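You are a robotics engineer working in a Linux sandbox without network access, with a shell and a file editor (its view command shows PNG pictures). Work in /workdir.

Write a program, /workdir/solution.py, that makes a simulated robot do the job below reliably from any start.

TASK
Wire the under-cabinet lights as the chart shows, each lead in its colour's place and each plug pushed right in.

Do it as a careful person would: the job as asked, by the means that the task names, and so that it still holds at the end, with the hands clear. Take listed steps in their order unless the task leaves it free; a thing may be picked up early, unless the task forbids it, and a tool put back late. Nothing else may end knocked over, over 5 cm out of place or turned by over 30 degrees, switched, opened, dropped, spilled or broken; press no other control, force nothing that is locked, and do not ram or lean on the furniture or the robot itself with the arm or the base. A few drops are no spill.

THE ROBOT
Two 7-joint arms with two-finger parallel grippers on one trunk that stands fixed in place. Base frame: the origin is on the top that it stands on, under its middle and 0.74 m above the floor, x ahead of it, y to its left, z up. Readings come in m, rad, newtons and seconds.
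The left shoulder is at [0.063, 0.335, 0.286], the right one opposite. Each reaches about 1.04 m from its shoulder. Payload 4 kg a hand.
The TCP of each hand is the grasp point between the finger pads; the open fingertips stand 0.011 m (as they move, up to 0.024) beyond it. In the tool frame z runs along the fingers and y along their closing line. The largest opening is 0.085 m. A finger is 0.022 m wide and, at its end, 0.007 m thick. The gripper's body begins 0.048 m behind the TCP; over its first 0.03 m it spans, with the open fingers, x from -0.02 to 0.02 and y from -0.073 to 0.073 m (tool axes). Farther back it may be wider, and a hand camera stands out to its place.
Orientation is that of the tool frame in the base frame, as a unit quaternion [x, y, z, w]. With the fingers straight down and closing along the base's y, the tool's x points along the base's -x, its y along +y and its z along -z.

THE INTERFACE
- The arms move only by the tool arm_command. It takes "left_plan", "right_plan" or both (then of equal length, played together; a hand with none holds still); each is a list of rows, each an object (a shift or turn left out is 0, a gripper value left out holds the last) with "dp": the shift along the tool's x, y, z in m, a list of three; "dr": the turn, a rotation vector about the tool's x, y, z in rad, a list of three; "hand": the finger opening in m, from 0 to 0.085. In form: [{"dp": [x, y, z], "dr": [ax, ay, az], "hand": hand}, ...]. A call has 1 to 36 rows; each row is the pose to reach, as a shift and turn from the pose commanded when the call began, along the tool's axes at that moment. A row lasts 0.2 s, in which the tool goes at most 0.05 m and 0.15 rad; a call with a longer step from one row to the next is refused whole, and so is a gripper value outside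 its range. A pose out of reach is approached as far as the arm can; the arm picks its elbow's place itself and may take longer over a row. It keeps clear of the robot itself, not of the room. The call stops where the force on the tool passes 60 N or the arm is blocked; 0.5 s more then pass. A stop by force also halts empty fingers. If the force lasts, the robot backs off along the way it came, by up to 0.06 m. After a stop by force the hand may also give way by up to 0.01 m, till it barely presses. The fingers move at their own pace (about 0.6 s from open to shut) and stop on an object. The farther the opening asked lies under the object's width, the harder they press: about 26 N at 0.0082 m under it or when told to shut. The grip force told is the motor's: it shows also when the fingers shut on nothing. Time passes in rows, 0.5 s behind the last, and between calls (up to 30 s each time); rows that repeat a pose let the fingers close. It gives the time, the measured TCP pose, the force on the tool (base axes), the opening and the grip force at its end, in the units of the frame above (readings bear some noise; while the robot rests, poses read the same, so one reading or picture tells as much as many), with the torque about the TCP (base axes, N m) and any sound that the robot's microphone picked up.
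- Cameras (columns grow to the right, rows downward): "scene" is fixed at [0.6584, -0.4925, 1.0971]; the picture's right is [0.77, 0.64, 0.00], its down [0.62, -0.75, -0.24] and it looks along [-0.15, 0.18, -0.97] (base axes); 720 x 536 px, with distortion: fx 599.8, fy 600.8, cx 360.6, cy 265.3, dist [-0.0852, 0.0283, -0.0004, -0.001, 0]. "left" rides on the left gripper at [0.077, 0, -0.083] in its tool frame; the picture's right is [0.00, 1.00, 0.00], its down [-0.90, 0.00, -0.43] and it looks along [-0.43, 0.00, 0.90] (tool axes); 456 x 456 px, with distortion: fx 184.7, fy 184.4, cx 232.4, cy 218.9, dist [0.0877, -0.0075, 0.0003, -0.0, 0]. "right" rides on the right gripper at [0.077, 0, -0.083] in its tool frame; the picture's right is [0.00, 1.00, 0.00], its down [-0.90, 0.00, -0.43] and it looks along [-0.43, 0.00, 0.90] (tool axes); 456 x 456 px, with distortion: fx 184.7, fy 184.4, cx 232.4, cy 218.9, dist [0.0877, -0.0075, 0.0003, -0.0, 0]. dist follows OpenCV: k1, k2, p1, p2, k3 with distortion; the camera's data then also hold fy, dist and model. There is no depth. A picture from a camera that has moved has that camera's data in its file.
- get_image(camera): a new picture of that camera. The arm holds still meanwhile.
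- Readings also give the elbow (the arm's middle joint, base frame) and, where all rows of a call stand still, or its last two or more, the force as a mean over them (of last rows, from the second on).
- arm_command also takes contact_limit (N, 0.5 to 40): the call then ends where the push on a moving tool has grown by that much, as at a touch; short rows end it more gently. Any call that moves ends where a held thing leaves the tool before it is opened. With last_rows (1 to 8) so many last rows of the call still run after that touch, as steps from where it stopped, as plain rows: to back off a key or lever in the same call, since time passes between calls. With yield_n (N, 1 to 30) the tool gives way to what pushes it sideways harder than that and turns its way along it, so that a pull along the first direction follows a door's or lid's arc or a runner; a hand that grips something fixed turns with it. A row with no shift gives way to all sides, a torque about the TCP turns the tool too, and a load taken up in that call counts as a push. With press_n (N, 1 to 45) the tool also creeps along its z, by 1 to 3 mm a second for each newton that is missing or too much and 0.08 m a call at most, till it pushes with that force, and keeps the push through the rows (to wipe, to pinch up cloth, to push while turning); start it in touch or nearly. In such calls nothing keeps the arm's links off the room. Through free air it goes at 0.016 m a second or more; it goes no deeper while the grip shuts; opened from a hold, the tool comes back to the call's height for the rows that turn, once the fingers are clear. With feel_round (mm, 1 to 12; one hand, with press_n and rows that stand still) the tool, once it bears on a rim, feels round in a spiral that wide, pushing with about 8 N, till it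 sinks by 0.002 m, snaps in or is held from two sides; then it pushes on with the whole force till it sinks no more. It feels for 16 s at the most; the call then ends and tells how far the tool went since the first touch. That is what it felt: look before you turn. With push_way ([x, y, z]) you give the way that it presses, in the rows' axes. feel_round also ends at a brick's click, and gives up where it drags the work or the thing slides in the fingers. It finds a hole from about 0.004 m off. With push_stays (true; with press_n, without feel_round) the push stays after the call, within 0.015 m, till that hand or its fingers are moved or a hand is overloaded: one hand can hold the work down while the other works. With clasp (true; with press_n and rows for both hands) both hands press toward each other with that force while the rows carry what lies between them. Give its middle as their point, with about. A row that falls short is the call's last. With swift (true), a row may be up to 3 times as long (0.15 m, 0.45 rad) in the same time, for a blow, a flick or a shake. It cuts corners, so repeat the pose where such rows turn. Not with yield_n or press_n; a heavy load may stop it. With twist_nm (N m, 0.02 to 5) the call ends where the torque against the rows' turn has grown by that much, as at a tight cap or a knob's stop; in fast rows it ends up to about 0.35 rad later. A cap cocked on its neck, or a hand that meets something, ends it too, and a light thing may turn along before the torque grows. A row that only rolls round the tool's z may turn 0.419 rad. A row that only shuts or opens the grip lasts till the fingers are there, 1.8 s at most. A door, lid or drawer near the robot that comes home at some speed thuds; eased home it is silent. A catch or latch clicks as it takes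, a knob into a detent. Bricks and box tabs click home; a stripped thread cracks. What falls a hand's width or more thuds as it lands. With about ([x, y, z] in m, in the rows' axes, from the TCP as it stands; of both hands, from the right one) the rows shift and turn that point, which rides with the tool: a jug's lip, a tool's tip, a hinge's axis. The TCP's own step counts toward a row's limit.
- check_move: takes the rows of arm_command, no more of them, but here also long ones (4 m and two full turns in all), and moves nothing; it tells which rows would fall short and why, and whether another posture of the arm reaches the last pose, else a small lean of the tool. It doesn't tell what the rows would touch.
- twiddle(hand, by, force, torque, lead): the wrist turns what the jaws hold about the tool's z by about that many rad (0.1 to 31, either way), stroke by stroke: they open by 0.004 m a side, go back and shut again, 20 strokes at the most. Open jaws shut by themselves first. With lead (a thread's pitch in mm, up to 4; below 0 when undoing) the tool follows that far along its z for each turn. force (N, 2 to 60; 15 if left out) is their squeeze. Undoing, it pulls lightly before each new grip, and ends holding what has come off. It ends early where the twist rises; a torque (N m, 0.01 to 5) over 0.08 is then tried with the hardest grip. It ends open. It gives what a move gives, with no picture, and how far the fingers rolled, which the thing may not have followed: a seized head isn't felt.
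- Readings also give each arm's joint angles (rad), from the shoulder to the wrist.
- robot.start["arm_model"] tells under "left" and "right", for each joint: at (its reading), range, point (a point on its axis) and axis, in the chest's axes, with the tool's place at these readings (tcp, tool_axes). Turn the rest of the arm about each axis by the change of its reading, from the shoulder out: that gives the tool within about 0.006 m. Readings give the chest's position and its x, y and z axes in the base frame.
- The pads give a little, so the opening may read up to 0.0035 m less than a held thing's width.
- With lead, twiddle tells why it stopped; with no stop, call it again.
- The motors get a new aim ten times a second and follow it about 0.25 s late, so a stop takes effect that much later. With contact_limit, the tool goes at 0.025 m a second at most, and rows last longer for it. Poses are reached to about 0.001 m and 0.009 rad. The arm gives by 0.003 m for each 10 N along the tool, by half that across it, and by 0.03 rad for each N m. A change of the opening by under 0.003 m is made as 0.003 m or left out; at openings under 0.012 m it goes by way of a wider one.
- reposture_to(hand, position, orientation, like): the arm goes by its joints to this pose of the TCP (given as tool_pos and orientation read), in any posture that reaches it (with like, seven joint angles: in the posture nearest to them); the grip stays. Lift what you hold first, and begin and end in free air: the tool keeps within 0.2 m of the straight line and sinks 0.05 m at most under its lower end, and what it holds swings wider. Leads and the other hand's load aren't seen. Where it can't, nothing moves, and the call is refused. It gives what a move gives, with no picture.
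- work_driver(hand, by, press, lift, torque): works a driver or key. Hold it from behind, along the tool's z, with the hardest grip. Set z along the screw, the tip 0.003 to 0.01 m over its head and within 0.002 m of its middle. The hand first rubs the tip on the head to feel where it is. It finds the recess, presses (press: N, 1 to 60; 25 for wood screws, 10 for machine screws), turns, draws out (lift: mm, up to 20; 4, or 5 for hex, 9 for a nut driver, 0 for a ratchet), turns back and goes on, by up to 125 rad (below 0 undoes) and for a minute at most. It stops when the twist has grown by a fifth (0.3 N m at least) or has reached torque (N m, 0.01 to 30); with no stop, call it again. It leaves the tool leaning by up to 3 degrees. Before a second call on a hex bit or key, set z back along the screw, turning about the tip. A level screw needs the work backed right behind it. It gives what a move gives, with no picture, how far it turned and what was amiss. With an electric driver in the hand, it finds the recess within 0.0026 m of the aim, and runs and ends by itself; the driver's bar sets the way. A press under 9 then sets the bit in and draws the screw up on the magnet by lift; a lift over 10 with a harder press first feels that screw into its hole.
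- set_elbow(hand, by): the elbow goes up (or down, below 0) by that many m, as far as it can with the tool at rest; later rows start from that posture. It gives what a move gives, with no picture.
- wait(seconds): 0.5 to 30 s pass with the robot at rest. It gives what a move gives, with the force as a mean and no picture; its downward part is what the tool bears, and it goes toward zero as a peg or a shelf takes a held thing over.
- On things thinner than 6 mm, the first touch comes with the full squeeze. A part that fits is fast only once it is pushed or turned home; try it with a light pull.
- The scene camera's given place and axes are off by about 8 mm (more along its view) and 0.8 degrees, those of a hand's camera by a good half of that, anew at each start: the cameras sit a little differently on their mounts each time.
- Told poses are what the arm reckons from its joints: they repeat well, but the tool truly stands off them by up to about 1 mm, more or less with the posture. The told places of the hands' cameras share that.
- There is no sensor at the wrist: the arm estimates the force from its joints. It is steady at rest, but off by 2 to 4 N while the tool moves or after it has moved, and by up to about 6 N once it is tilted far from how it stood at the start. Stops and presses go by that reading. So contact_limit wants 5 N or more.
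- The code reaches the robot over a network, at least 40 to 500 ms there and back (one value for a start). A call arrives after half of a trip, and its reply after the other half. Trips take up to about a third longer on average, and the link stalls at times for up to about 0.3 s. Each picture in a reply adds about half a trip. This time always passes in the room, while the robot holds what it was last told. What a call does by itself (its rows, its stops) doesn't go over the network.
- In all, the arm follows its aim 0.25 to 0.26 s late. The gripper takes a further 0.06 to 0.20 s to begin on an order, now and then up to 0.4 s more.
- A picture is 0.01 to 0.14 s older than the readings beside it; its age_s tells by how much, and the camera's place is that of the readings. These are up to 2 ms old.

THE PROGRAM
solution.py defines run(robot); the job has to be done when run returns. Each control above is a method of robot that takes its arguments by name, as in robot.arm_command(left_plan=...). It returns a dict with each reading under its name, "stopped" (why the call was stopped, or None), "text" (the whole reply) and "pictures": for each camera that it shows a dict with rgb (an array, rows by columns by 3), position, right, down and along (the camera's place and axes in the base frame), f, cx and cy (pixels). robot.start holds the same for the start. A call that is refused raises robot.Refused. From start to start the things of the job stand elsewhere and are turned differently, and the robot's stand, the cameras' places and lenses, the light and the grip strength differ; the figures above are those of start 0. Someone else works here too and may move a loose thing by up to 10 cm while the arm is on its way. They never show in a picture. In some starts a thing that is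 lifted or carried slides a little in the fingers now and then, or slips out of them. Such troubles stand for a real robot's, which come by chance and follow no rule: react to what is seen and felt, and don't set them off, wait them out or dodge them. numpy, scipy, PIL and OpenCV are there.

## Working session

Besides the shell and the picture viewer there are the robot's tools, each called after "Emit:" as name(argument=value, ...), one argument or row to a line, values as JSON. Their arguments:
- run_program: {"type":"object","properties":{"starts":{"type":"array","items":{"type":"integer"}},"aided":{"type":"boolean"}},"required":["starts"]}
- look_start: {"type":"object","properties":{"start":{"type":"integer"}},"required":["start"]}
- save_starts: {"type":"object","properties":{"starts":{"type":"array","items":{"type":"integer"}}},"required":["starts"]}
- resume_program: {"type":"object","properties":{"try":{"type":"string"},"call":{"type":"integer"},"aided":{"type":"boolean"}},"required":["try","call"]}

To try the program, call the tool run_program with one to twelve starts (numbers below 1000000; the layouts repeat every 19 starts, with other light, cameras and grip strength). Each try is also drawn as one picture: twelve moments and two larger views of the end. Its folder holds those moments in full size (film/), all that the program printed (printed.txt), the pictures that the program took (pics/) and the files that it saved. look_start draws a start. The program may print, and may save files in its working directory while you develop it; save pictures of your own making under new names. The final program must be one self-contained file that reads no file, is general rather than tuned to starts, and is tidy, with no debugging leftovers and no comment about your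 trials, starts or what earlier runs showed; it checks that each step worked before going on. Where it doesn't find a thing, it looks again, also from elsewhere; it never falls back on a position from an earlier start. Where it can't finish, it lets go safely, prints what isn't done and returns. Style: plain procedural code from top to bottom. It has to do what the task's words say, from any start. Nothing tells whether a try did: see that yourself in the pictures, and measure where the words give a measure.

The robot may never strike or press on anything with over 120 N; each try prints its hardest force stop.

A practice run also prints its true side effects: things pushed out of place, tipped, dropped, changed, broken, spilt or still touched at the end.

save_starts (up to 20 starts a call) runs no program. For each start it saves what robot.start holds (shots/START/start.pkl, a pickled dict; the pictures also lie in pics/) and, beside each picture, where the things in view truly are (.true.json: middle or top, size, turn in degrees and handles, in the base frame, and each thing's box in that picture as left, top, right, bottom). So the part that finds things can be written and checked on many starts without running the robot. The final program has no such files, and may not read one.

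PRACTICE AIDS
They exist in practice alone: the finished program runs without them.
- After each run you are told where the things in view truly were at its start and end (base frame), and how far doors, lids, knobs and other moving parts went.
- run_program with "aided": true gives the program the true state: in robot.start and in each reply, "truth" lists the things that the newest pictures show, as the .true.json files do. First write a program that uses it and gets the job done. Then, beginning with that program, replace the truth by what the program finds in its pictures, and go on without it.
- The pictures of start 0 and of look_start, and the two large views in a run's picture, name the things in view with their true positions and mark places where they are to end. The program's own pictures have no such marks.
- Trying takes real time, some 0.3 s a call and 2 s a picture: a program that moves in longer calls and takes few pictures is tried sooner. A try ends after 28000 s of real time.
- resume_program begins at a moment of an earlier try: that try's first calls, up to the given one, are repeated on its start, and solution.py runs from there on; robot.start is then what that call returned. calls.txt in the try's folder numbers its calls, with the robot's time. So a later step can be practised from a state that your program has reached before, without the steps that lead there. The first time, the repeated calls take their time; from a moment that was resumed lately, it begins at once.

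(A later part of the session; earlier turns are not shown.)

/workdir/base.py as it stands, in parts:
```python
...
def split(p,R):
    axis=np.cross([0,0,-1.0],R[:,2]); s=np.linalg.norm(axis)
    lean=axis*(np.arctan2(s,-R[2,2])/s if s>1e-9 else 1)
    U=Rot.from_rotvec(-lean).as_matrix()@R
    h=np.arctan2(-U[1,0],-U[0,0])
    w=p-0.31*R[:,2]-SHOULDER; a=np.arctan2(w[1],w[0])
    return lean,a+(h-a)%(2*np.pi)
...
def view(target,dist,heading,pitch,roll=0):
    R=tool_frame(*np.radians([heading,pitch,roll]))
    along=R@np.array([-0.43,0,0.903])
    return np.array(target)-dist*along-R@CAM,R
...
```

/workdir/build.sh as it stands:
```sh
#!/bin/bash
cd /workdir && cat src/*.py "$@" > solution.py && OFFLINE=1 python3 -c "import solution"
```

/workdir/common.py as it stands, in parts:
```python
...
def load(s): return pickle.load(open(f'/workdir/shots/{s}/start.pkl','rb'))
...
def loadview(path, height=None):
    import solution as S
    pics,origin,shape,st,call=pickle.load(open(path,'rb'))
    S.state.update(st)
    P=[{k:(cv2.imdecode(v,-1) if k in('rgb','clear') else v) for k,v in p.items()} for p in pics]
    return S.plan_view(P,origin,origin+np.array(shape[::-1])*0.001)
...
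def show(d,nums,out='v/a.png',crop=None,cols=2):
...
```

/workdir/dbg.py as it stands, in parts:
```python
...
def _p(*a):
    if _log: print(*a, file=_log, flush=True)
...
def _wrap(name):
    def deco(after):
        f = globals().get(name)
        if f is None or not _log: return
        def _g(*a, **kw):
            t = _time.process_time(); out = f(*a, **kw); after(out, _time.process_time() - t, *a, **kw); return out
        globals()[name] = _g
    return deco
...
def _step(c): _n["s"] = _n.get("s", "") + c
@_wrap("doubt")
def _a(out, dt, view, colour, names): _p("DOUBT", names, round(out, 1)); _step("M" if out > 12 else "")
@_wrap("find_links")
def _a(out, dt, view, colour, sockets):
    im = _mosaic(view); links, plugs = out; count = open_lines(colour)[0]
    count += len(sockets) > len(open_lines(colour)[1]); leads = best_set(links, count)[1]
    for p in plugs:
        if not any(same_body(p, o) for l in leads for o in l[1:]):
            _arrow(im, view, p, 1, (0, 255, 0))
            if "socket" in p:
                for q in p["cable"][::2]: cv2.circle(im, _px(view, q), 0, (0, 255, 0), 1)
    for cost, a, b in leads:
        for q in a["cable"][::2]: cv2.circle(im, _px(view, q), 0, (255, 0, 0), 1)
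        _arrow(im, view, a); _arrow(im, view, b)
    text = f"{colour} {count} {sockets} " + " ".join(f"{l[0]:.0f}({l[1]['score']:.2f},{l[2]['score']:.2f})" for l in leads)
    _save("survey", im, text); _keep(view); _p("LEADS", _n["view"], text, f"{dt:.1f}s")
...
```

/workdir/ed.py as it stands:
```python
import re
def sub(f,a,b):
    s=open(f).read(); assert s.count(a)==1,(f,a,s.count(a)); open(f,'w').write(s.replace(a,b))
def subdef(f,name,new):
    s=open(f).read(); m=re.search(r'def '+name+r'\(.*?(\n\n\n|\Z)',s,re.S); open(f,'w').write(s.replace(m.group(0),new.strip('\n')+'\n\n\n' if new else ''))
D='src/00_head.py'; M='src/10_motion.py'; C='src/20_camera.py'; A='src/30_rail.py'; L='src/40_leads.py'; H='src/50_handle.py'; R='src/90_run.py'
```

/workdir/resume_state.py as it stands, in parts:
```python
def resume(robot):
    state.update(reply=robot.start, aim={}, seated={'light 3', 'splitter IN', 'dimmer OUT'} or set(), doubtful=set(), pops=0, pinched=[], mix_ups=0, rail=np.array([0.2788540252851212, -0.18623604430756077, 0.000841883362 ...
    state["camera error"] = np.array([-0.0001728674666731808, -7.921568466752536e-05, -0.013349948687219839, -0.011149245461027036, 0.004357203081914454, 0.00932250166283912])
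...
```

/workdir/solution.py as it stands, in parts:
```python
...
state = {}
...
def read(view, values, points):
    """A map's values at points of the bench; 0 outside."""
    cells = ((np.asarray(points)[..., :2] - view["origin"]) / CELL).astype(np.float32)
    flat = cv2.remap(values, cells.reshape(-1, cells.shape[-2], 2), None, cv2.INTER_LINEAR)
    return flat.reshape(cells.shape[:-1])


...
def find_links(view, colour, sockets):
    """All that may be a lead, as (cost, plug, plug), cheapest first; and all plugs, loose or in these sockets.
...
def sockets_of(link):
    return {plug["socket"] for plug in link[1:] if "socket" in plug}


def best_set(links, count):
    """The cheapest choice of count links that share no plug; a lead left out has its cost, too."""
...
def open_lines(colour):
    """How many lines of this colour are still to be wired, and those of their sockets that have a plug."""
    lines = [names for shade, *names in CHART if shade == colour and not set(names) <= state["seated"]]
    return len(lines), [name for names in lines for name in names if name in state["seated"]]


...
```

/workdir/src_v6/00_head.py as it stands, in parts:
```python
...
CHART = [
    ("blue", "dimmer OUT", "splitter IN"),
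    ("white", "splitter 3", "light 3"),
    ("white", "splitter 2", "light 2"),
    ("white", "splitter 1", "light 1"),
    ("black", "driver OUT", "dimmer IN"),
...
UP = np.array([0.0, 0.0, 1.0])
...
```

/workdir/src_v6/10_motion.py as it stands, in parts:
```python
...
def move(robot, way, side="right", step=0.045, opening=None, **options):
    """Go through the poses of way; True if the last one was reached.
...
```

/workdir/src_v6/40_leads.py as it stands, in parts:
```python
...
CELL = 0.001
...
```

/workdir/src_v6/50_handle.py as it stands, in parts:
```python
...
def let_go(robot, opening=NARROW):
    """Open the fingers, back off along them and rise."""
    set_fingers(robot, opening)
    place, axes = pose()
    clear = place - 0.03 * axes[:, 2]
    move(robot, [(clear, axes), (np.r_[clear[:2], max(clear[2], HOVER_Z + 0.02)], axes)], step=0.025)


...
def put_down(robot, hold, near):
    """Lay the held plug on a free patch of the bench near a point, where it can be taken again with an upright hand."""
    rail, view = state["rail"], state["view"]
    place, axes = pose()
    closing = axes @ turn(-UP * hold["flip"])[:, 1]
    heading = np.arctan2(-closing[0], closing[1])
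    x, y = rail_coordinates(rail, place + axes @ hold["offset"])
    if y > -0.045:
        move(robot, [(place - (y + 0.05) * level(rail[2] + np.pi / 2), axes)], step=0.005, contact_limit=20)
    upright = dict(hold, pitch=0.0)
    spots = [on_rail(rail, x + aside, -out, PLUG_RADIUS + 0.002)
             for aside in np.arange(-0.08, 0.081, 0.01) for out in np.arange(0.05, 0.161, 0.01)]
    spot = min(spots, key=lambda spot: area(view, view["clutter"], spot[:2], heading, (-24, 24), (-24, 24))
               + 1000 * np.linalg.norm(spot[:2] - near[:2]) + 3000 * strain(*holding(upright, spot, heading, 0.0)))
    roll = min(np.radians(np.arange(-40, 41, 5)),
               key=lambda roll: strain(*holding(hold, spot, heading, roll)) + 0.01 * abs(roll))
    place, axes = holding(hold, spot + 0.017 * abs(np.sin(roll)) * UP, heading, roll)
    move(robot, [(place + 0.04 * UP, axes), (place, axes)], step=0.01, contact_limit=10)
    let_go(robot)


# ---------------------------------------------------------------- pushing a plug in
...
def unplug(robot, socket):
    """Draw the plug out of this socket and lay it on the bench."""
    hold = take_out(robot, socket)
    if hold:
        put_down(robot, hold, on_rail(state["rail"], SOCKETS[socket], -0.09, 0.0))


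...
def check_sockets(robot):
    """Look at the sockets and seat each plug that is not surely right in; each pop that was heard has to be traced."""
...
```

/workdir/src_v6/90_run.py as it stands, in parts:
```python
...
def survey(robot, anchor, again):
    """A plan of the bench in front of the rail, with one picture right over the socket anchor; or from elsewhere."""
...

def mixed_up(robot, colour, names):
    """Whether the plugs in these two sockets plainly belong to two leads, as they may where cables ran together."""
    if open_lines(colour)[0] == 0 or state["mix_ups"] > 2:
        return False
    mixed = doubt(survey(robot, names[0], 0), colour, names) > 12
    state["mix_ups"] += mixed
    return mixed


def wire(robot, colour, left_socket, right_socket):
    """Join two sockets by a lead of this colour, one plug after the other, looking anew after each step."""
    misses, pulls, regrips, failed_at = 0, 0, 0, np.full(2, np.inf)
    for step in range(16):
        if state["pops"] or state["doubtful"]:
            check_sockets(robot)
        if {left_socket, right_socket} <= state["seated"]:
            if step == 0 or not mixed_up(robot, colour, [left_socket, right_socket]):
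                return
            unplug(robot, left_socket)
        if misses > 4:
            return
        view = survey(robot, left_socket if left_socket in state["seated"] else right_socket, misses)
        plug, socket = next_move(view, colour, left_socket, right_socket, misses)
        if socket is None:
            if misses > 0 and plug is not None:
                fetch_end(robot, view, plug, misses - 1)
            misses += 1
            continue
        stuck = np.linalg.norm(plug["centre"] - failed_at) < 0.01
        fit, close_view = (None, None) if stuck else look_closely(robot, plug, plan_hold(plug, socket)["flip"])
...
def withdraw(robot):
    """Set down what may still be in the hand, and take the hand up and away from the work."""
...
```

View /workdir/v/a.png

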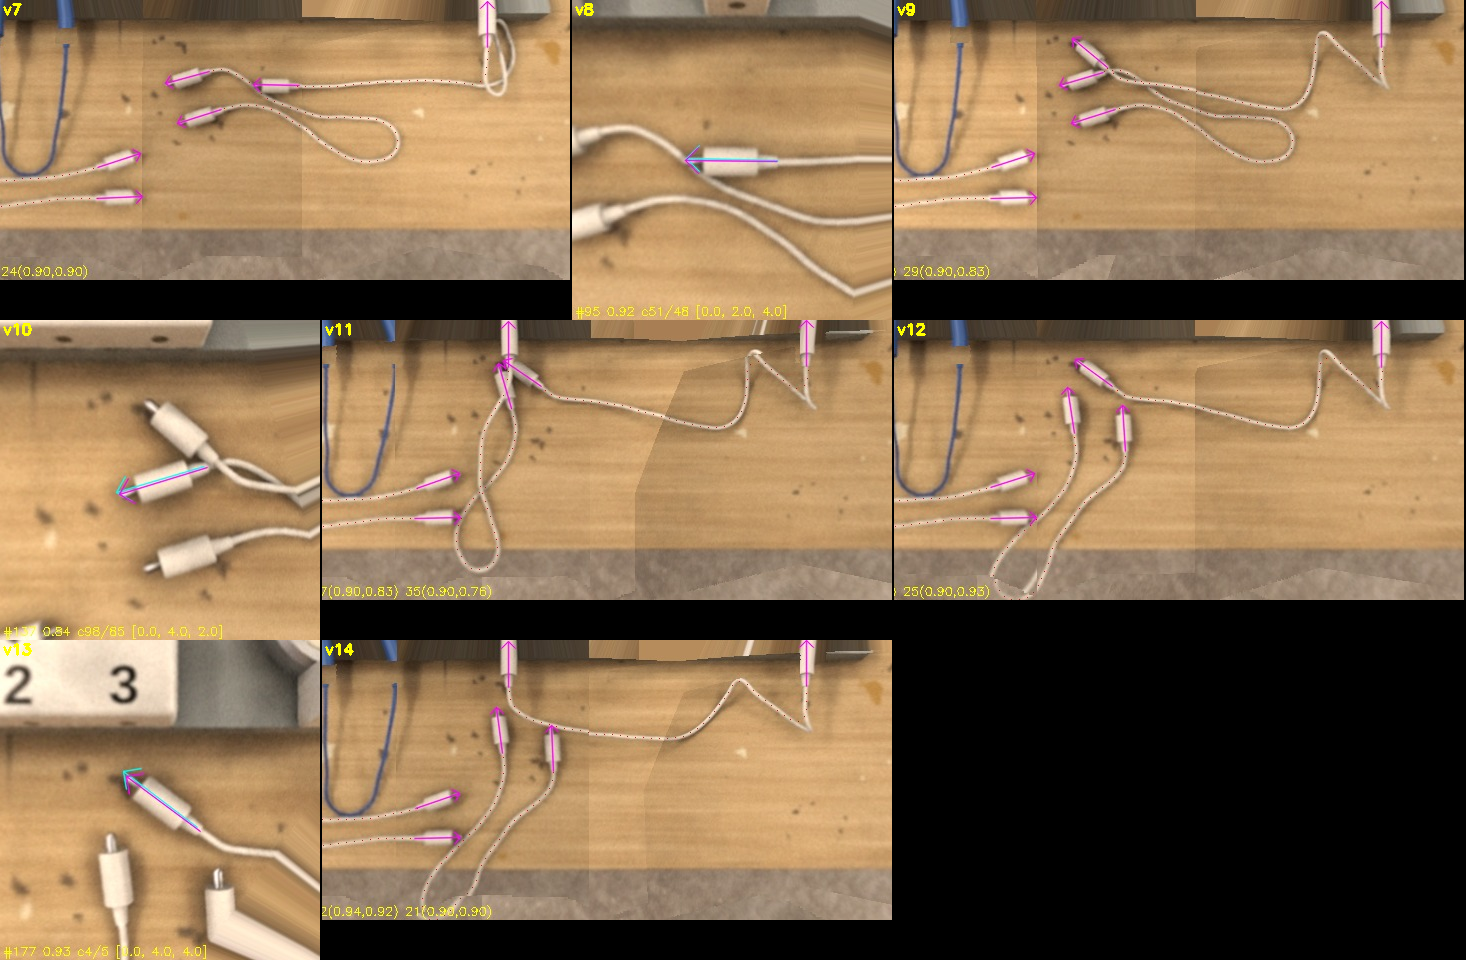

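```bash
cd /workdir && grep -h "^DOUBT" runs/02[5-8]_*/log.txt | awk '{print $NF}' | sort -n | tr '\n' ' '; echo; cat t_doubt.py; cat > t_final.py <<'EOF'
from common import *
import solution as S, sys, itertools, time
ds=sorted(glob.glob('runs/018_*')+glob.glob('runs/025_*')+glob.glob('runs/027_*')+glob.glob('runs/028_*'))[int(sys.argv[1])::2]
names=[n for c,*ns in S.CHART if c=='white' for n in ns]
right=[set(ns) for c,*ns in S.CHART if c=='white']
for d in ds:
    v=loadview(sorted(glob.glob(d+'/v*.pkl'))[-1])
    if not set(names)<=S.state['seated']: print(d,'incomplete'); continue
    t=time.time()
    links,_=S.find_links(v,'white',names)
    good=S.best_set([l for l in links if S.sockets_of(l) in right],3)
    anyw=S.best_set(links,3)
    alt=min((S.best_set([l for l in links if S.sockets_of(l)!=r],3) for r in right),key=lambda x:x[0])
    print(d[5:],round(good[0]),[round(l[0]) for l in good[1]],'alt',round(alt[0]),'diff',round(good[0]-alt[0]),[sorted(S.sockets_of(l)) for l in alt[1] if S.sockets_of(l) not in right],f'{time.time()-t:.0f}s',flush=True)
EOF
(python3 t_final.py 0 > v/x0.txt & python3 t_final.py 1 > v/x1.txt; wait); cat v/x0.txt v/x1.txt | sort
```

```text
-42.2 -42.1 -41.9 -41.7 -41.6 -41.4 -41.3 -41.3 -41.0 -40.9 -40.8 -40.7 -40.6 -40.4 -36.0 -31.1 -28.8 -28.7 -28.6 -25.9 -25.7 -25.1 -25.0 -24.8 -24.4 -23.8 -22.2 -20.9 -18.0 -15.1 -14.5 -12.1 -8.0 -6.8 -3.2 12.4 18.0 63.6 
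from common import *
import solution as S, sys
for d in sorted(glob.glob(f'runs/{int(sys.argv[1]):03d}_*')):
    out=[]; last=None; done=set()
    for l in open(d+'/log.txt'):
        m=re.match(r"PUSH (splitter \d) True",l)
        if m: last=m[1]
        m=re.match(r"LEADS (\d+) ",l)
        if m and last:
            v=loadview(f'{d}/v{int(m[1]):02d}.pkl'); names=[last,'light '+last[-1]]; last=None
            if set(names)<=S.state['seated'] and S.open_lines('white')[0]: out.append(f"{m[1]}:{S.doubt(v,'white',names):.0f}")
    print(d[5:],*out,flush=True)
018_start38 29 [9, 9, 11] alt 38 diff -9 [['light 1', 'light 3'], ['splitter 1', 'splitter 3']] 7s
018_start39 34 [9, 10, 15] alt 39 diff -5 [['light 1', 'light 3'], ['splitter 1', 'splitter 3']] 8s
018_start40 28 [9, 10, 10] alt 38 diff -10 [['light 1', 'light 2'], ['splitter 1', 'splitter 2']] 7s
018_start42 29 [9, 9, 11] alt 39 diff -10 [['light 1', 'light 2'], ['splitter 1', 'splitter 2']] 8s
018_start43 36 [10, 10, 15] alt 43 diff -8 [['light 1', 'light 3'], ['splitter 1', 'splitter 3']] 9s
018_start47 28 [9, 9, 9] alt 44 diff -16 [['light 1', 'light 3'], ['splitter 1', 'splitter 3']] 9s
018_start48 29 [9, 9, 11] alt 41 diff -11 [['light 1', 'light 3'], ['splitter 1', 'splitter 3']] 10s
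018_start49 56 [10, 19, 28] alt 58 diff -2 [['light 3', 'splitter 2'], ['light 2', 'splitter 3']] 10s
018_start51 29 [9, 9, 11] alt 39 diff -9 [['light 1', 'light 3'], ['splitter 1', 'splitter 3']] 9s
018_start54 45 [10, 11, 24] alt 56 diff -11 [['light 1', 'light 3'], ['splitter 1', 'splitter 3']] 9s
025_start58 34 [8, 10, 16] alt 40 diff -6 [['light 1', 'light 3'], ['splitter 1', 'splitter 3']] 9s
025_start60 34 [10, 10, 14] alt 41 diff -7 [['light 1', 'light 2'], ['splitter 1', 'splitter 2']] 9s
025_start63 29 [10, 10, 10] alt 38 diff -9 [['light 1', 'light 2'], ['splitter 1', 'splitter 2']] 10s
025_start64 32 [10, 10, 12] alt 46 diff -14 [['light 1', 'light 2'], ['splitter 1', 'splitter 2']] 9s
025_start65 48 [10, 11, 26] alt 58 diff -10 [['splitter 1', 'splitter 2'], ['light 1', 'light 2']] 11s
025_start68 44 [11, 14, 19] alt 46 diff -2 [['light 3', 'splitter 2'], ['light 2', 'splitter 3']] 10s
025_start69 32 [10, 11, 11] alt 41 diff -9 [['light 1', 'light 2'], ['splitter 1', 'splitter 2']] 9s
025_start70 28 [9, 9, 10] alt 36 diff -8 [['light 1', 'light 3'], ['splitter 1', 'splitter 3']] 9s
025_start71 30 [10, 10, 11] alt 40 diff -10 [['light 1', 'light 3'], ['splitter 1', 'splitter 3']] 9s
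025_start72 28 [9, 9, 10] alt 36 diff -8 [['light 1', 'light 2'], ['splitter 1', 'splitter 2']] 8s
025_start74 28 [8, 10, 10] alt 30 diff -2 [['light 2', 'light 3'], ['splitter 2', 'splitter 3']] 9s
025_start75 33 [11, 11, 12] alt 41 diff -8 [['light 1', 'light 2'], ['splitter 1', 'splitter 2']] 9s
027_start76 29 [9, 10, 10] alt 39 diff -10 [['light 1', 'light 3'], ['splitter 1', 'splitter 3']] 8s
027_start78 29 [9, 9, 10] alt 39 diff -10 [['light 1', 'light 2'], ['splitter 1', 'splitter 2']] 9s
027_start80 29 [9, 10, 10] alt 41 diff -12 [['light 1', 'light 2'], ['splitter 1', 'splitter 2']] 9s
027_start81 39 [10, 11, 18] alt 47 diff -8 [['light 1', 'light 3'], ['splitter 1', 'splitter 3']] 9s
027_start83 29 [9, 9, 11] alt 38 diff -9 [['light 1', 'light 2'], ['splitter 1', 'splitter 2']] 8s
027_start84 50 [10, 12, 28] alt 58 diff -8 [['light 1', 'light 2'], ['splitter 1', 'splitter 2']] 9s
027_start85 30 [9, 10, 11] alt 45 diff -15 [['light 2', 'light 3'], ['splitter 2', 'splitter 3']] 9s
027_start86 28 [9, 9, 10] alt 38 diff -11 [['light 1', 'light 3'], ['splitter 1', 'splitter 3']] 9s
027_start88 34 [10, 12, 13] alt 45 diff -11 [['light 1', 'light 2'], ['splitter 1', 'splitter 2']] 9s
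027_start90 47 [10, 13, 25] alt 56 diff -9 [['light 1', 'light 3'], ['splitter 1', 'splitter 3']] 9s
027_start91 32 [10, 10, 12] alt 36 diff -4 [['splitter 1', 'splitter 2'], ['light 1', 'light 2']] 9s
027_start92 29 [9, 9, 11] alt 38 diff -9 [['light 1', 'light 2'], ['splitter 1', 'splitter 2']] 8s
028_start103 44 [9, 11, 24] alt 52 diff -8 [['light 1', 'light 2'], ['splitter 1', 'splitter 2']] 9s
028_start111 30 [9, 10, 11] alt 40 diff -10 [['light 1', 'light 3'], ['splitter 1', 'splitter 3']] 9s
028_start113 32 [9, 11, 12] alt 33 diff -1 [['light 1', 'splitter 2'], ['light 2', 'splitter 1']] 9s
028_start130 26 [8, 8, 9] alt 36 diff -10 [['light 1', 'light 3'], ['splitter 1', 'splitter 3']] 9s
runs/018_start45 incomplete
runs/018_start52 incomplete
```

```bash
cd /workdir && cat exp6.py; cat > t_final2.py <<'EOF'
from common import *
import solution as S, sys, time
ds=sorted(glob.glob('runs/018_*')+glob.glob('runs/025_*')+glob.glob('runs/026_*')+glob.glob('runs/027_*')+glob.glob('runs/028_*'))[int(sys.argv[1])::2]
def signed(view,lines):
    count,in_use=S.open_lines('white'); sockets=sum(lines,[])
    links,_=S.find_links(view,'white',sockets+in_use)
    a=sum(S.best_set([l for l in links if S.sockets_of(l)==set(n)],1)[0] for n in lines)+S.best_set([l for l in links if not S.sockets_of(l)&set(sockets)],count)[0]
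    alt=min((S.best_set([l for l in links if S.sockets_of(l)!=set(n)],count+len(lines)) for n in lines),key=lambda x:x[0])
    return round(a-alt[0],1),[n[0] for n in lines if set(n) not in map(S.sockets_of,alt[1])]
for d in ds:
    last=None; L=open(d+'/log.txt').read().split('\n')
    for i,l in enumerate(L):
        m=re.match(r"PUSH ((splitter|light) \d) True",l)
        if m: last=m[1]
        m=re.match(r"LEADS (\d+) ",l)
        if m and last:
            v=loadview(f'{d}/v{int(m[1]):02d}.pkl'); names=['splitter '+last[-1],'light '+last[-1]]; last=None
            wired=[n for c,*n in S.CHART if c=='white' and set(n)<=S.state['seated']]
            if names in wired and len(wired)>1: print(d[5:],m[1],len(wired),*signed(v,wired),L[i+1][-8:] if L[i+1].startswith('DOUBT') else '',flush=True)
EOF
(python3 t_final2.py 0 > v/x0.txt & python3 t_final2.py 1 > v/x1.txt; wait); cat v/x0.txt v/x1.txt | sort -k4 -n -r | head -24;  cat v/x0.txt v/x1.txt | wc -l
```

```text
_true_next = next_move
_once = []
def next_move(view, colour, left_socket, right_socket, misses):
    if not _once:
        _once.append(1)
        links, plugs = find_links(view, colour, [right_socket])
        leads = best_set(links, 3)[1]
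        other = max((l for l in leads if "socket" not in l[1]), key=lambda l: l[1]["centre"][0])
        return max(other[1:], key=lambda p: p["centre"][1]), left_socket
    return _true_next(view, colour, left_socket, right_socket, misses)
def _run(robot):
    resume(robot)
    for line in CHART:
        if line[0] == "white": wire(robot, *line)
    check_sockets(robot)
    withdraw(robot)
    print(len(state["seated"]))
025_start68 13 2 2.6 ['splitter 3', 'splitter 2'] 
028_start113 22 3 -1.0 ['splitter 2', 'splitter 1'] 
025_start74 20 3 -1.8 ['splitter 3', 'splitter 2'] 
025_start68 21 3 -3.3 ['splitter 3', 'splitter 2'] 
018_start49 29 3 -3.5 ['splitter 3', 'splitter 2'] 
018_start39 25 3 -4.2 ['splitter 2', 'splitter 1'] 
027_start91 28 3 -5.5 ['splitter 2', 'splitter 1'] 
025_start58 23 3 -5.7 ['splitter 2', 'splitter 1'] 
027_start92 21 2 -6.5 ['splitter 2'] 1'] -6.8
018_start49 13 2 -6.8 ['splitter 3', 'splitter 2'] 
027_start81 26 3 -6.9 ['splitter 1'] 
025_start65 29 2 -7.5 ['splitter 1'] 
027_start84 24 3 -8.0 ['splitter 2', 'splitter 1'] 
027_start90 25 2 -8.9 ['splitter 3', 'splitter 2'] '] -24.4
018_start43 13 2 -8.9 ['splitter 3', 'splitter 2'] 
025_start60 23 3 -9.3 ['splitter 2', 'splitter 1'] 
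018_start42 23 3 -9.5 ['splitter 2', 'splitter 1'] 
025_start63 20 3 -9.6 ['splitter 2', 'splitter 1'] 
027_start78 19 3 -9.8 ['splitter 2', 'splitter 1'] 
025_start75 22 3 -10.0 ['splitter 2', 'splitter 1'] 
025_start72 34 3 -10.0 ['splitter 2', 'splitter 1'] 
018_start40 22 3 -10.6 ['splitter 2', 'splitter 1'] 
028_start103 30 3 -10.7 ['splitter 2', 'splitter 1'] 
018_start43 22 3 -10.8 ['splitter 3', 'splitter 1'] 
73
```

```bash
cd /workdir && python3 - <<'EOF'
from ed import *
subdef(R,'doubt','''
def crossed_lines(view, colour):
    """The wired lines of this colour that have plugs of two leads, if that explains the cables plainly better."""
    count, in_use = open_lines(colour)
    lines = [names for shade, *names in CHART if shade == colour and set(names) <= state["seated"]]
    sockets = sum(lines, [])
    links, _ = find_links(view, colour, sockets + in_use)
    as_chart = (sum(best_set([link for link in links if sockets_of(link) == set(names)], 1)[0] for names in lines)
                + best_set([link for link in links if not sockets_of(link) & set(sockets)], count)[0])
    cost, leads = best_set(links, count + len(lines))
    return [names for names in lines if as_chart > cost + 5 and set(names) not in map(sockets_of, leads)]
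''')
subdef(R,'mixed_up','''
def check_leads(robot, colour, anchor):
    """Where there are several leads of a colour, see that they were not mixed up; draw out the plugs that were."""
    if [line[0] for line in CHART].count(colour) == 1 or state["mix_ups"] > 2:
        return
    crossed = crossed_lines(survey(robot, anchor, 0), colour)
    if len(crossed) > 1:
        crossed = crossed_lines(survey(robot, anchor, 1), colour)
    state["mix_ups"] += bool(crossed)
    for socket in sum(crossed, [])[:-1]:
        unplug(robot, socket)
''')
sub(R,'''        if {left_socket, right_socket} <= state["seated"]:
            if step == 0 or not mixed_up(robot, colour, [left_socket, right_socket]):
                return
            unplug(robot, left_socket)
        if misses > 4:
            return
''','''        if {left_socket, right_socket} <= state["seated"] and step > 0:
            check_leads(robot, colour, left_socket)
        if {left_socket, right_socket} <= state["seated"] or misses > 4:
            return
''')
sub(H,'''    move(robot, [(place + 0.04 * UP, axes), (place, axes)], step=0.01, contact_limit=10)
    let_go(robot)
''','''    move(robot, [(place + 0.04 * UP, axes), (place, axes)], step=0.01, contact_limit=10)
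    let_go(robot)
    cv2.circle(view["clutter"], np.rint((spot[:2] - view["origin"]) / CELL).astype(int).tolist(), 18, 1, -1)
''')
sub('dbg.py','''@_wrap("doubt")
def _a(out, dt, view, colour, names): _p("DOUBT", names, round(out, 1)); _step("M" if out > 12 else "")
''','''@_wrap("crossed_lines")
def _a(out, dt, view, colour): _p("CROSSED", out); _step("M" * len(out))
''')
sub('dbg.py','count += len(sockets) > len(open_lines(colour)[1]);','count += (len(sockets) - len(open_lines(colour)[1])) // 2;')
EOF
cat mkresume.py; cat resume_state.py | cut -c1-600; head -5 runs/026_start70/log.txt | cut -c1-200; ls runs/026_start70 | head -30; grep -n "LEADS\|PUSH" runs/028_start130/log.txt | head -12
```

```text
import sys,pickle,numpy as np
pics,origin,shape,st,call=pickle.load(open(f'runs/{sys.argv[1]}/v{int(sys.argv[2]):02d}.pkl','rb'))
open('resume_state.py','w').write(f'''

def resume(robot):
    state.update(reply=robot.start, aim={{}}, seated={st["seated"]!r} or set(), doubtful=set(), pops=0, pinched=[], mix_ups=0, rail=np.array({st["rail"].tolist()}))
    state["camera error"] = np.array({st["camera error"].tolist()})
def held(robot, label):
    r = robot.get_image(camera="right"); place, axes = pose()
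    for t in r.get("truth") or []:
        if "plug" in t["name"] and np.linalg.norm(np.array(t["centre"]) - place) < 0.04:
            print(label, "in tool", np.round(axes.T @ (np.array(t["centre"]) - place) * 1000, 1), t["centre"], "tilt", t["tilt"], "yaw", t["yaw"])
def say(label):
    r = state["reply"]; x, y = rail_coordinates(state["rail"], pose()[0])
    print(label, np.round([x * 1000, y * 1000, pose()[0][2] * 1000], 1), r["right_wrist_force"], r["right_moment"], r["right_opening"], r.get("heard"), (r["stopped"] or "")[:60])
''')


def resume(robot):
    state.update(reply=robot.start, aim={}, seated={'light 3', 'splitter IN', 'dimmer OUT'} or set(), doubtful=set(), pops=0, pinched=[], mix_ups=0, rail=np.array([0.2788540252851212, -0.18623604430756077, 0.000841883362992942]))
    state["camera error"] = np.array([-0.0001728674666731808, -7.921568466752536e-05, -0.013349948687219839, -0.011149245461027036, 0.004357203081914454, 0.00932250166283912])
def held(robot, label):
    r = robot.get_image(camera="right"); place, axes = pose()
    for t in r.get("truth") or []:
        if "plug" in t["name"] and np.linalg.norm(np.array(t["centre"]) - place) < 0.04:
            print(label, "in tool", np.round(axes.T @ (np.array(t["centre"]) - place) * 1000, 1), t["centre"], "tilt", t["tilt"], "yaw", t["yaw"])
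def say(label):
    r = state["reply"]; x, y = rail_coordinates(state["rail"], pose()[0])
    print(label, np.round([x * 1000, y * 1000, pose()[0][2] * 1000], 1), r["right_wrist_force"], r["right_moment"], r["right_opening"], r.get("heard"), (r["stopped"] or "")[:60])
  #1 t=163 survey [817.6, -331.2, 158.8] F [-0.2, 1.7, 0.3] o 0.0244 0.0 q3 -0.024
  #2 t=165 survey [812.4, -358.0, 168.3] F [1.5, 0.9, -0.7] o 0.0244 0.0 q3 -0.148
  #4 t=166 survey [645.5, -358.0, 178.4] F [0.4, -0.6, -0.1] o 0.0244 0.0 q3 -0.131
  #6 t=168 survey [424.1, -358.0, 177.9] F [0.8, -0.2, 0.0] o 0.0244 0.0 q3 -0.183
  #8 t=170 survey [287.7, -358.4, 176.4] F [-0.4, -0.4, -0.1] o 0.0244 0.0 q3 -0.188
calls.txt
film
film.png
log.txt
pics
printed.txt
solution.py
v01.pkl
v01_survey.jpg
v02.pkl
v02_close.jpg
v03.pkl
v03_survey.jpg
v04.pkl
v04_survey.jpg
v05.pkl
v05_close.jpg
v06.pkl
v06_survey.jpg
v07.pkl
v07_survey.jpg
v08.pkl
v08_close.jpg
v09.pkl
v09_survey.jpg
v10.pkl
v10_close.jpg
v11.pkl
v11_survey.jpg
v12.pkl
22:LEADS 1 blue 1 [] 2(0.95,0.94) 3.4s
35:PUSH dimmer OUT True [386.5, -185.0, 31.0]
43:LEADS 3 blue 1 ['dimmer OUT'] 19(0.90,0.92) 3.5s
54:PUSH splitter IN True [449.5, -184.9, 31.0]
62:LEADS 5 white 3 [] 7(0.90,0.89) 7(0.92,0.92) 12(0.85,0.82) 6.9s
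73:PUSH light 3 True [864.5, -184.4, 31.0]
81:LEADS 7 white 3 ['light 3'] 6(0.91,0.90) 7(0.92,0.92) 10(0.90,0.88) 6.5s
94:PUSH splitter 3 True [573.5, -184.8, 31.0]
101:LEADS 9 white 3 ['splitter 3', 'light 3'] 7(0.92,0.91) 11(0.90,0.90) 14(0.85,0.83) 6.3s
107:LEADS 10 white 2 [] 8(0.91,0.90) 15(0.88,0.80) 5.8s
123:LEADS 13 white 2 [] 8(0.91,0.91) 9(0.92,0.91) 6.5s
134:PUSH light 2 True [764.5, -184.5, 31.0]
```

```bash
cd /workdir && head -3 runs/026_start70/calls.txt; grep -n "^PUSH light 3" -A3 runs/025_start70/log.txt | cut -c1-120 | head; cat > exp8.py <<'EOF'


FALSE = [("white", "splitter 2", "light 3"), ("white", "splitter 3", "light 2")]
def _run(robot):
    resume(robot)
    true = list(CHART)
    CHART[1:3] = FALSE
    for line in FALSE: wire(robot, *line)
    CHART[:] = true
    _step("/"); _p("TRUE CHART")
    for _ in range(5):
        for line in CHART[:4]: wire(robot, *line)
        check_sockets(robot)
        if len(state["seated"]) == 8: break
    withdraw(robot)
    print(len(state["seated"]))
EOF
./build.sh dbg.py resume_state.py exp8.py
```

```text
1 0.8 s arm_command
2 3.6 s arm_command
3 8.3 s reposture_to
65:PUSH light 3 True [865.9, -185.7, 31.0]
66-  #76 t=157 let_go [858.4, -197.8, 49.2] F [1.0, 0.5, 0.6] o 0.0244 0.0 q3 0.555
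67-  #77 t=158 let_go [847.0, -195.2, 109.5] F [-0.2, 1.8, -1.0] o 0.0244 0.0 q3 0.56
68-  #78 t=163 survey [817.0, -330.5, 158.6] F [0.8, 1.8, 0.1] o 0.0244 0.1 q3 -0.028
```

Emit:
resume_program(
  try="025_start70",
  call=77,
)

```text
start 70: the program ran to its end; ended at 1496 s after 582 calls; force stops 0; side effects: none; picture: runs/029_start70/film.png
truly, at the start (base frame, m): black lead middle [0.152, -0.239, 0.003]; black plug middle [0.238, -0.266, 0.007], turned 98.0 degrees; black plug middle [0.242, -0.227, 0.007], turned -101.0 degrees; blue lead middle [0.446, -0.298, 0.003]; blue plug middle [0.532, -0.269, 0.007], turned 134.0 degrees; blue plug middle [0.511, -0.235, 0.007], turned -80.0 degrees; white lead middle [0.769, -0.254, 0.002]; white plug middle [0.645, -0.268, 0.007], turned 91.0 degrees; white plug middle [0.646, -0.228, 0.007], turned -97.0 degrees; white lead middle [0.313, -0.32, 0.003]; white plug middle [0.436, -0.346, 0.007], turned 93.0 degrees; white plug middle [0.438, -0.306, 0.007], turned -6.0 degrees; white lead middle [0.784, -0.396, -0.005]; white plug middle [0.662, -0.365, 0.007], turned 64.0 degrees; white plug middle [0.68, -0.329, 0.007], turned 64.0 degrees; wiring chart middle [0.497, 0.031, 0.133], turned 1.0 degrees
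truly, at the end (base frame, m): black lead middle [0.152, -0.239, 0.003]; black plug middle [0.238, -0.266, 0.007], turned 98.0 degrees; black plug middle [0.242, -0.227, 0.007], turned -101.0 degrees; blue lead middle [0.417, -0.286, 0.017]; blue plug middle [0.45, -0.198, 0.031], turned 142.0 degrees; blue plug middle [0.387, -0.198, 0.031], turned 16.0 degrees; white lead middle [0.585, -0.313, 0.019]; white plug middle [0.492, -0.198, 0.031], turned 1.0 degrees; white lead middle [0.641, -0.304, 0.012]; white plug middle [0.765, -0.199, 0.031], turned -178.0 degrees; white plug middle [0.533, -0.198, 0.031], turned -179.0 degrees; white lead middle [0.711, -0.258, 0.023]; white plug middle [0.864, -0.199, 0.031], turned 180.0 degrees; white plug middle [0.574, -0.199, 0.032], turned -21.0 degrees; leaflet middle [0.54, 0.271, 0.133], turned 180.0 degrees; wiring chart middle [0.497, 0.031, 0.133], turned 1.0 degrees
8
STEPS +?++Mv/+MMMMvvvpccpc+R+??+H?f+|??fcR+??+Hccc+|
```

```bash
cd /workdir && grep -v "^  #" runs/029_start70/log.txt | cut -c1-170; python3 -c "
from common import *
show('029_start70',[8,9,10,11,12,13,14,15,16,17,18,19],crop=(330,860))
"
```

```text
LEADS 1 white 3 ['light 3'] 7(0.90,0.91) 18(0.92,0.61) 22(0.91,0.88) 7.1s
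CLOSE 2 0.91 c0/0 [0.0, 4.0, 4.0] [735.3, -281.0] 145 [0.6, -0.2]
PICK splitter 2 ([0.0, 0.0, 0.0], [-1.4, 0.0, 17.8])
PUSH splitter 2 True [533.9, -186.0, 31.0]
LEADS 3 white 3 ['splitter 2', 'light 3'] 9(0.90,0.90) 14(0.84,0.80) 9.2s
CROSSED []
LEADS 4 white 2 []  6.0s
LEADS 5 white 2 [] 15(0.94,0.67) 5.6s
CLOSE 6 0.90 c0/0 [0.0, 4.0, 4.0] [432.0, -362.8] 19 [-1.4, 0.2]
PICK light 2 ([180.0, 0.0, 0.0], [3.4, -0.0, 18.0])
PUSH light 2 True [765.9, -185.8, 31.0]
LEADS 7 white 2 ['light 2'] 11(0.90,0.88) 42(0.86,0.82) 6.2s
CLOSE 8 0.89 c69/49 [0.0, 2.0, 4.0] [423.5, -322.3] 164 [-1.7, 0.7]
PICK splitter 3 ([0.0, 0.0, 0.0], [-2.3, -0.0, 19.9])
PUSH splitter 3 True [574.9, -186.0, 31.0]
LEADS 9 white 3 ['splitter 2', 'light 3', 'splitter 3', 'light 2'] 9(0.90,0.90) 23(0.90,0.90) 24(0.90,0.69) 9.7s
CROSSED [['splitter 2', 'light 3']]
PUTDOWN
TRUE CHART
LEADS 10 white 2 ['light 2'] 27(0.90,0.84) 28(0.90,0.88) 8.4s
CLOSE 11 0.82 c57/58 [0.0, 2.0, 4.0] [656.6, -375.3] 156 [1.7, 0.7]
PICK splitter 2 ([0.0, 0.0, 0.0], [-2.7, 0.0, 20.7])
PUSH splitter 2 True [533.9, -186.0, 31.0]
LEADS 12 white 3 ['splitter 3', 'light 3', 'splitter 2', 'light 2'] 10(0.90,0.90) 11(0.90,0.90) 12(0.90,0.82) 8.4s
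CROSSED [['splitter 3', 'light 3'], ['splitter 2', 'light 2']]
LEADS 13 white 3 ['splitter 3', 'light 3', 'splitter 2', 'light 2'] 11(0.90,0.90) 11(0.90,0.89) 14(0.90,0.77) 9.5s
CROSSED [['splitter 3', 'light 3'], ['splitter 2', 'light 2']]
PUTDOWN
PUTDOWN
PUTDOWN
LEADS 14 white 3 ['light 2'] 6(0.90,0.92) 17(0.92,0.74) 20(0.93,0.89) 8.5s
CLOSE 15 0.93 c67/55 [0.0, 2.0, 4.0] [563.7, -286.3] 81 [-0.0, 0.7]
PICK splitter 2 None
LEADS 16 white 3 ['light 2'] 6(0.90,0.91) 12(0.92,0.80) 24(0.93,0.87) 8.6s
PULL 17 ([564.8, -341.9, 24.0], [-34.4, -72.2, -0.0])
LEADS 18 white 3 ['light 2'] 7(0.90,0.89) 19(0.92,0.67) 36(0.90,0.65) 8.3s
CLOSE 19 0.89 c320/370 [0.0, 2.0, 4.0] [538.0, -305.4] 81 [-0.2, 0.9]
PULL 20 ([532.1, -362.8, 24.0], [28.6, -52.7, -0.0])
LEADS 21 white 3 ['light 2'] 7(0.90,0.92) 15(0.92,0.81) 35(0.92,0.68) 7.4s
CLOSE 22 0.93 c199/147 [0.0, 2.0, 4.0] [562.4, -306.8] 88 [-0.3, 0.9]
PICK splitter 2 None
LEADS 23 white 3 ['light 2'] 8(0.90,0.90) 12(0.92,0.86) 35(0.92,0.71) 8.7s
PULL 24 ([558.6, -359.4, 24.0], [-73.1, -32.5, -0.0])
LEADS 25 white 3 ['light 2'] 8(0.92,0.91) 15(0.90,0.78) 41(0.92,0.68) 9.7s
CLOSE 26 0.79 c106/73 [0.0, 2.0, 4.0] [494.9, -314.5] 74 [1.1, 2.3]
PICK splitter 2 ([0.0, 0.0, 0.0], [-3.1, 0.0, 20.2])
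PUSH splitter 2 True [533.9, -186.0, 31.0]
LEADS 27 white 3 ['splitter 2', 'light 2'] 10(0.92,0.83) 13(0.90,0.90) 7.2s
CROSSED []
LEADS 28 white 2 [] 18(0.92,0.75) 5.3s
CLOSE 29 0.91 c0/0 [0.0, 4.0, 4.0] [790.5, -267.8] 104 [-0.4, -0.6]
PICK light 1 ([0.0, -5.0, -5.0], [-1.9, -0.0, 20.2])
PUSH light 1 True [665.9, -185.9, 31.0]
LEADS 30 white 2 ['light 1'] 21(0.90,0.75) 7.2s
LEADS 31 white 2 ['light 1'] 26(0.90,0.67) 4.7s
PUSH light 1 True [665.9, -185.9, 31.0]
HAUL
LEADS 32 white 2 ['light 1'] 43(0.89,0.88) 5.1s
PULL 33 ([465.7, -360.9, 24.0], [52.7, -28.6, -0.0])
LEADS 34 white 2 ['light 1'] 10(0.90,0.92) 8.3s
CLOSE 35 0.90 c0/0 [0.0, 4.0, 4.0] [463.1, -329.2] -157 [-0.7, 0.2]
PICK splitter 1 ([0.0, 0.0, 0.0], [-1.8, -0.0, 18.2])
PUSH splitter 1 True [492.9, -186.1, 31.0]
LEADS 36 white 3 ['splitter 2', 'light 2', 'splitter 1', 'light 1'] 10(0.90,0.90) 14(0.90,0.90) 6.7s
CROSSED []
SOCKETS {'light 1': -1.7, 'light 2': -1.6, 'splitter IN': -0.9, 'splitter 1': -1.5, 'splitter 2': -1.7, 'dimmer OUT': -0.9} seated 6 pops 0 set()
LEADS 37 white 1 []  4.2s
LEADS 38 white 1 []  6.3s
PULL 39 ([529.3, -313.1, 24.0], [-64.7, -89.0, -0.0])
LEADS 40 white 1 []  5.2s
CLOSE 41 0.90 c290/484 [0.0, 4.0, 2.0] [512.8, -239.0] 112 [2.7, -3.0]
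PULL 42 ([526.7, -326.7, 24.0], [-24.7, -76.1, -0.0])
LEADS 43 white 1 []  5.1s
CLOSE 44 0.91 c34/88 [0.0, 4.0, 2.0] [514.8, -300.9] 87 [0.0, -0.0]
PICK light 3 ([0.0, 0.0, 0.0], [-1.7, -0.0, 18.5])
PUSH light 3 True [865.9, -185.7, 31.0]
LEADS 45 white 1 ['light 3']  5.2s
LEADS 46 white 1 ['light 3']  7.0s
PUSH light 3 True [865.9, -185.7, 31.0]
HAUL
LEADS 47 white 1 ['light 3'] 40(0.90,0.92) 7.2s
CLOSE 48 0.92 c723/712 [0.0, 4.0, 4.0] [609.9, -329.3] -133 [0.0, 0.1]
PULL 49 ([662.4, -283.5, 24.0], [76.0, 24.9, -0.0])
LEADS 50 white 1 ['light 3'] 35(0.90,0.93) 7.1s
CLOSE 51 0.92 c489/467 [0.0, 4.0, 4.0] [629.6, -346.1] -108 [0.2, 0.4]
PULL 52 ([658.5, -304.6, 24.0], [62.0, 50.6, -0.0])
LEADS 53 white 1 ['light 3'] 34(0.90,0.92) 6.2s
CLOSE 54 0.92 c694/709 [0.0, 4.0, 2.0] [630.0, -347.9] -106 [-0.2, 0.9]
PULL 55 ([654.7, -305.7, 24.0], [62.1, 50.5, -0.0])
LEADS 56 white 1 ['light 3'] 34(0.90,0.93) 6.0s
CLOSE 57 0.93 c720/585 [0.0, 2.0, 2.0] [628.3, -347.9] -106 [0.4, 0.3]
PICK splitter 3 ([0.0, 0.0, 0.0], [-2.2, -0.0, 20.8])
PUSH splitter 3 True [574.9, -186.0, 31.0]
LEADS 58 white 3 ['splitter 3', 'light 3', 'splitter 2', 'light 2', 'splitter 1', 'light 1'] 9(0.90,0.90) 10(0.90,0.90) 17(0.90,0.90) 9.4s
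CROSSED []
SOCKETS {'light 1': -1.4, 'light 2': -1.3, 'light 3': -1.7, 'splitter IN': -1.2, 'splitter 1': -1.6, 'splitter 2': -1.6, 'splitter 3': -1.6, 'dimmer OUT': -1.1} seated 8 
STEPS +?++Mv/+MMMMvvvpccpc+R+??+H?f+|??fcR+??+Hccc+|
```

View /workdir/v/a.png

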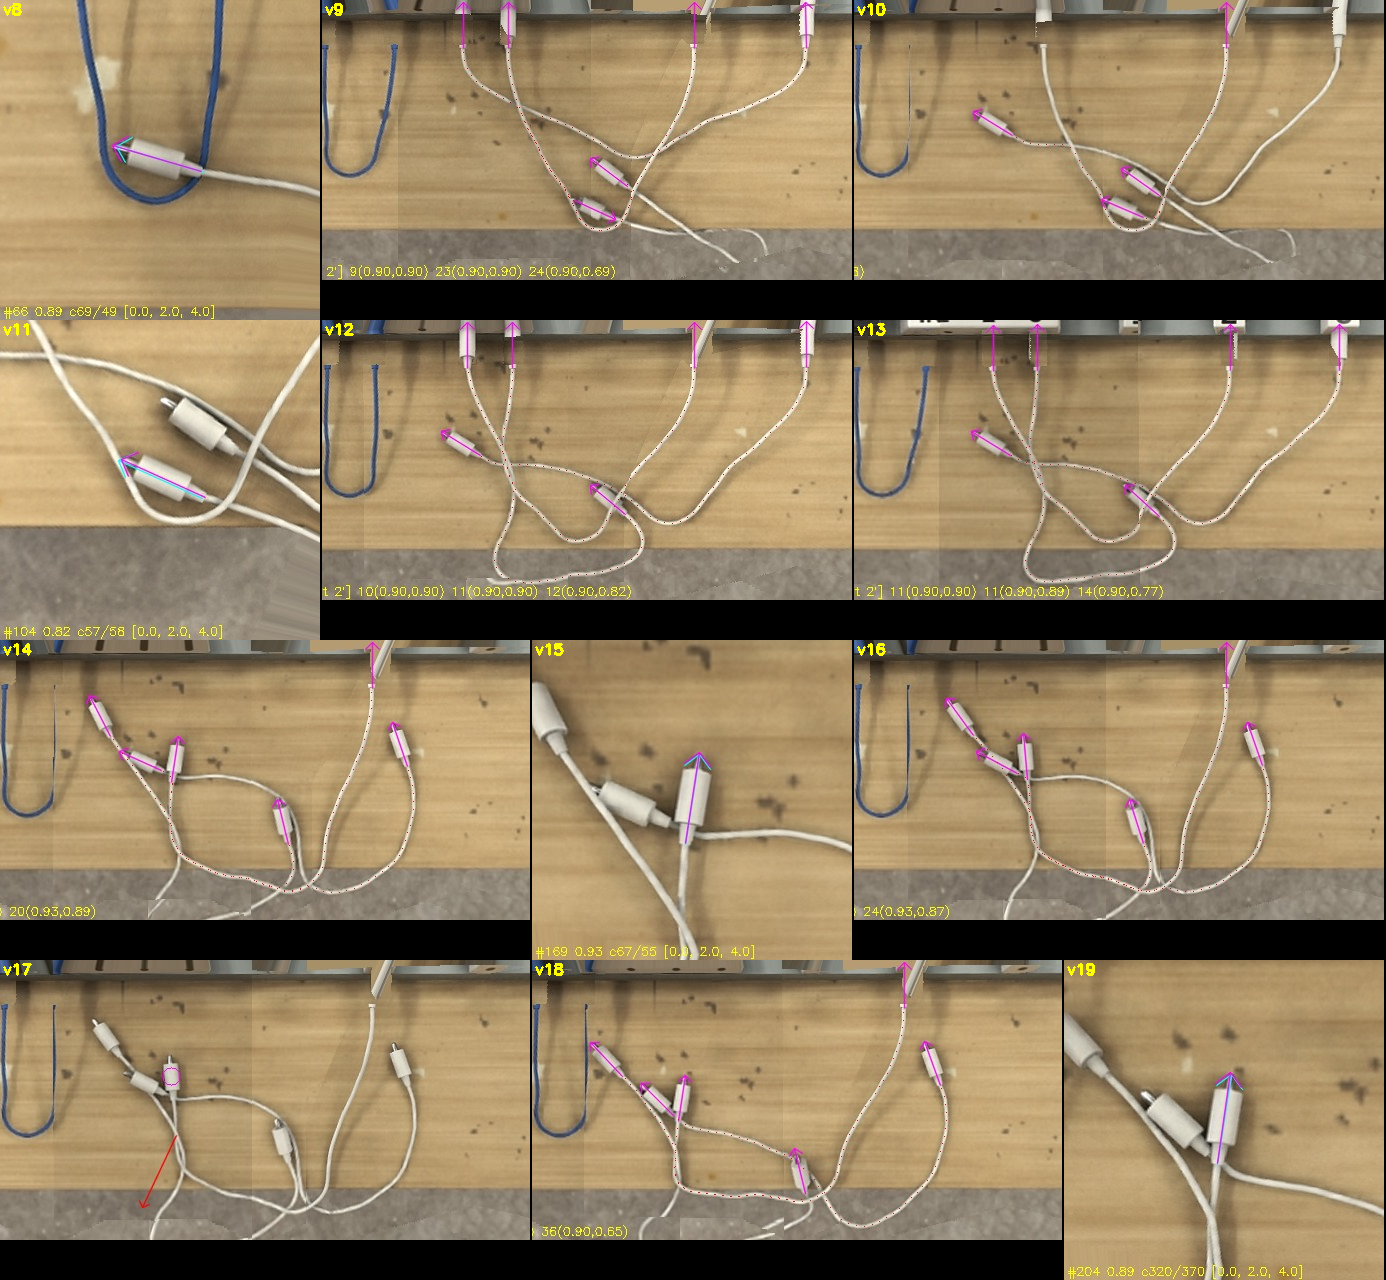

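```bash
cd /workdir && ./build.sh && cat > t_final3.py <<'EOF'
from common import *
import solution as S, sys, time, pickle
ds=sorted(glob.glob('runs/018_*')+glob.glob('runs/02[5-9]_*'))[int(sys.argv[1])::2]
TRUE=list(S.CHART); out=[]
for d in ds:
    last=None; L=open(d+'/log.txt').read().split('\n')
    for i,l in enumerate(L):
        m=re.match(r"PUSH ((splitter|light) \d) True",l)
        if m: last=m[1]
        m=re.match(r"LEADS (\d+) ",l)
        if m and (last or L[i+1].startswith('CROSSED')):
            S.CHART[:]=TRUE
            if '029' in d and int(m[1])<10: S.CHART[1:3]=[("white", "splitter 2", "light 3"), ("white", "splitter 3", "light 2")]
            v=loadview(f'{d}/v{int(m[1]):02d}.pkl')
            wired=[n for c,*n in S.CHART if c=='white' and set(n)<=S.state['seated']]
            if any(last in n for n in wired) or L[i+1].startswith('CROSSED'):
                count,in_use=S.open_lines('white')
                links,_=S.find_links(v,'white',sum(wired,[])+in_use)
                out.append((f'{d[5:]}:{m[1]}',wired,count,links))
            last=None
pickle.dump(out,open(f'v/links{sys.argv[1]}.pkl','wb'))
EOF
(python3 t_final3.py 0 & python3 t_final3.py 1; wait); cat > t_final4.py <<'EOF'
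from common import *
import solution as S
rows=pickle.load(open('v/links0.pkl','rb'))+pickle.load(open('v/links1.pkl','rb')); res=[]
for name,lines,count,links in rows:
    so=set(sum(lines,[]))
    w=[S.best_set([l for l in links if S.sockets_of(l)==set(n)],1)[0] for n in lines]
    lo=S.best_set([l for l in links if not S.sockets_of(l)&so],count)
    alt=min((S.best_set([l for l in links if S.sockets_of(l)!=set(n)],count+len(lines)) for n in lines),key=lambda x:x[0])
    res.append((round(sum(w)+lo[0]-alt[0],1),name,[round(x) for x in w],[round(l[0]) for l in lo[1]],count,'alt',[(round(l[0]),len(S.sockets_of(l))) for l in alt[1]]))
print(len(res))
for r in sorted(res,reverse=True)[:26]: print(*r)
print()
for r in sorted(res,key=lambda r:-max(r[2]))[:26]: print(*r)
EOF
python3 t_final4.py
```

```text
Still running in the background as job /tmp/bash_jobs.1000/4c2da640db75 (pid 9168).
```

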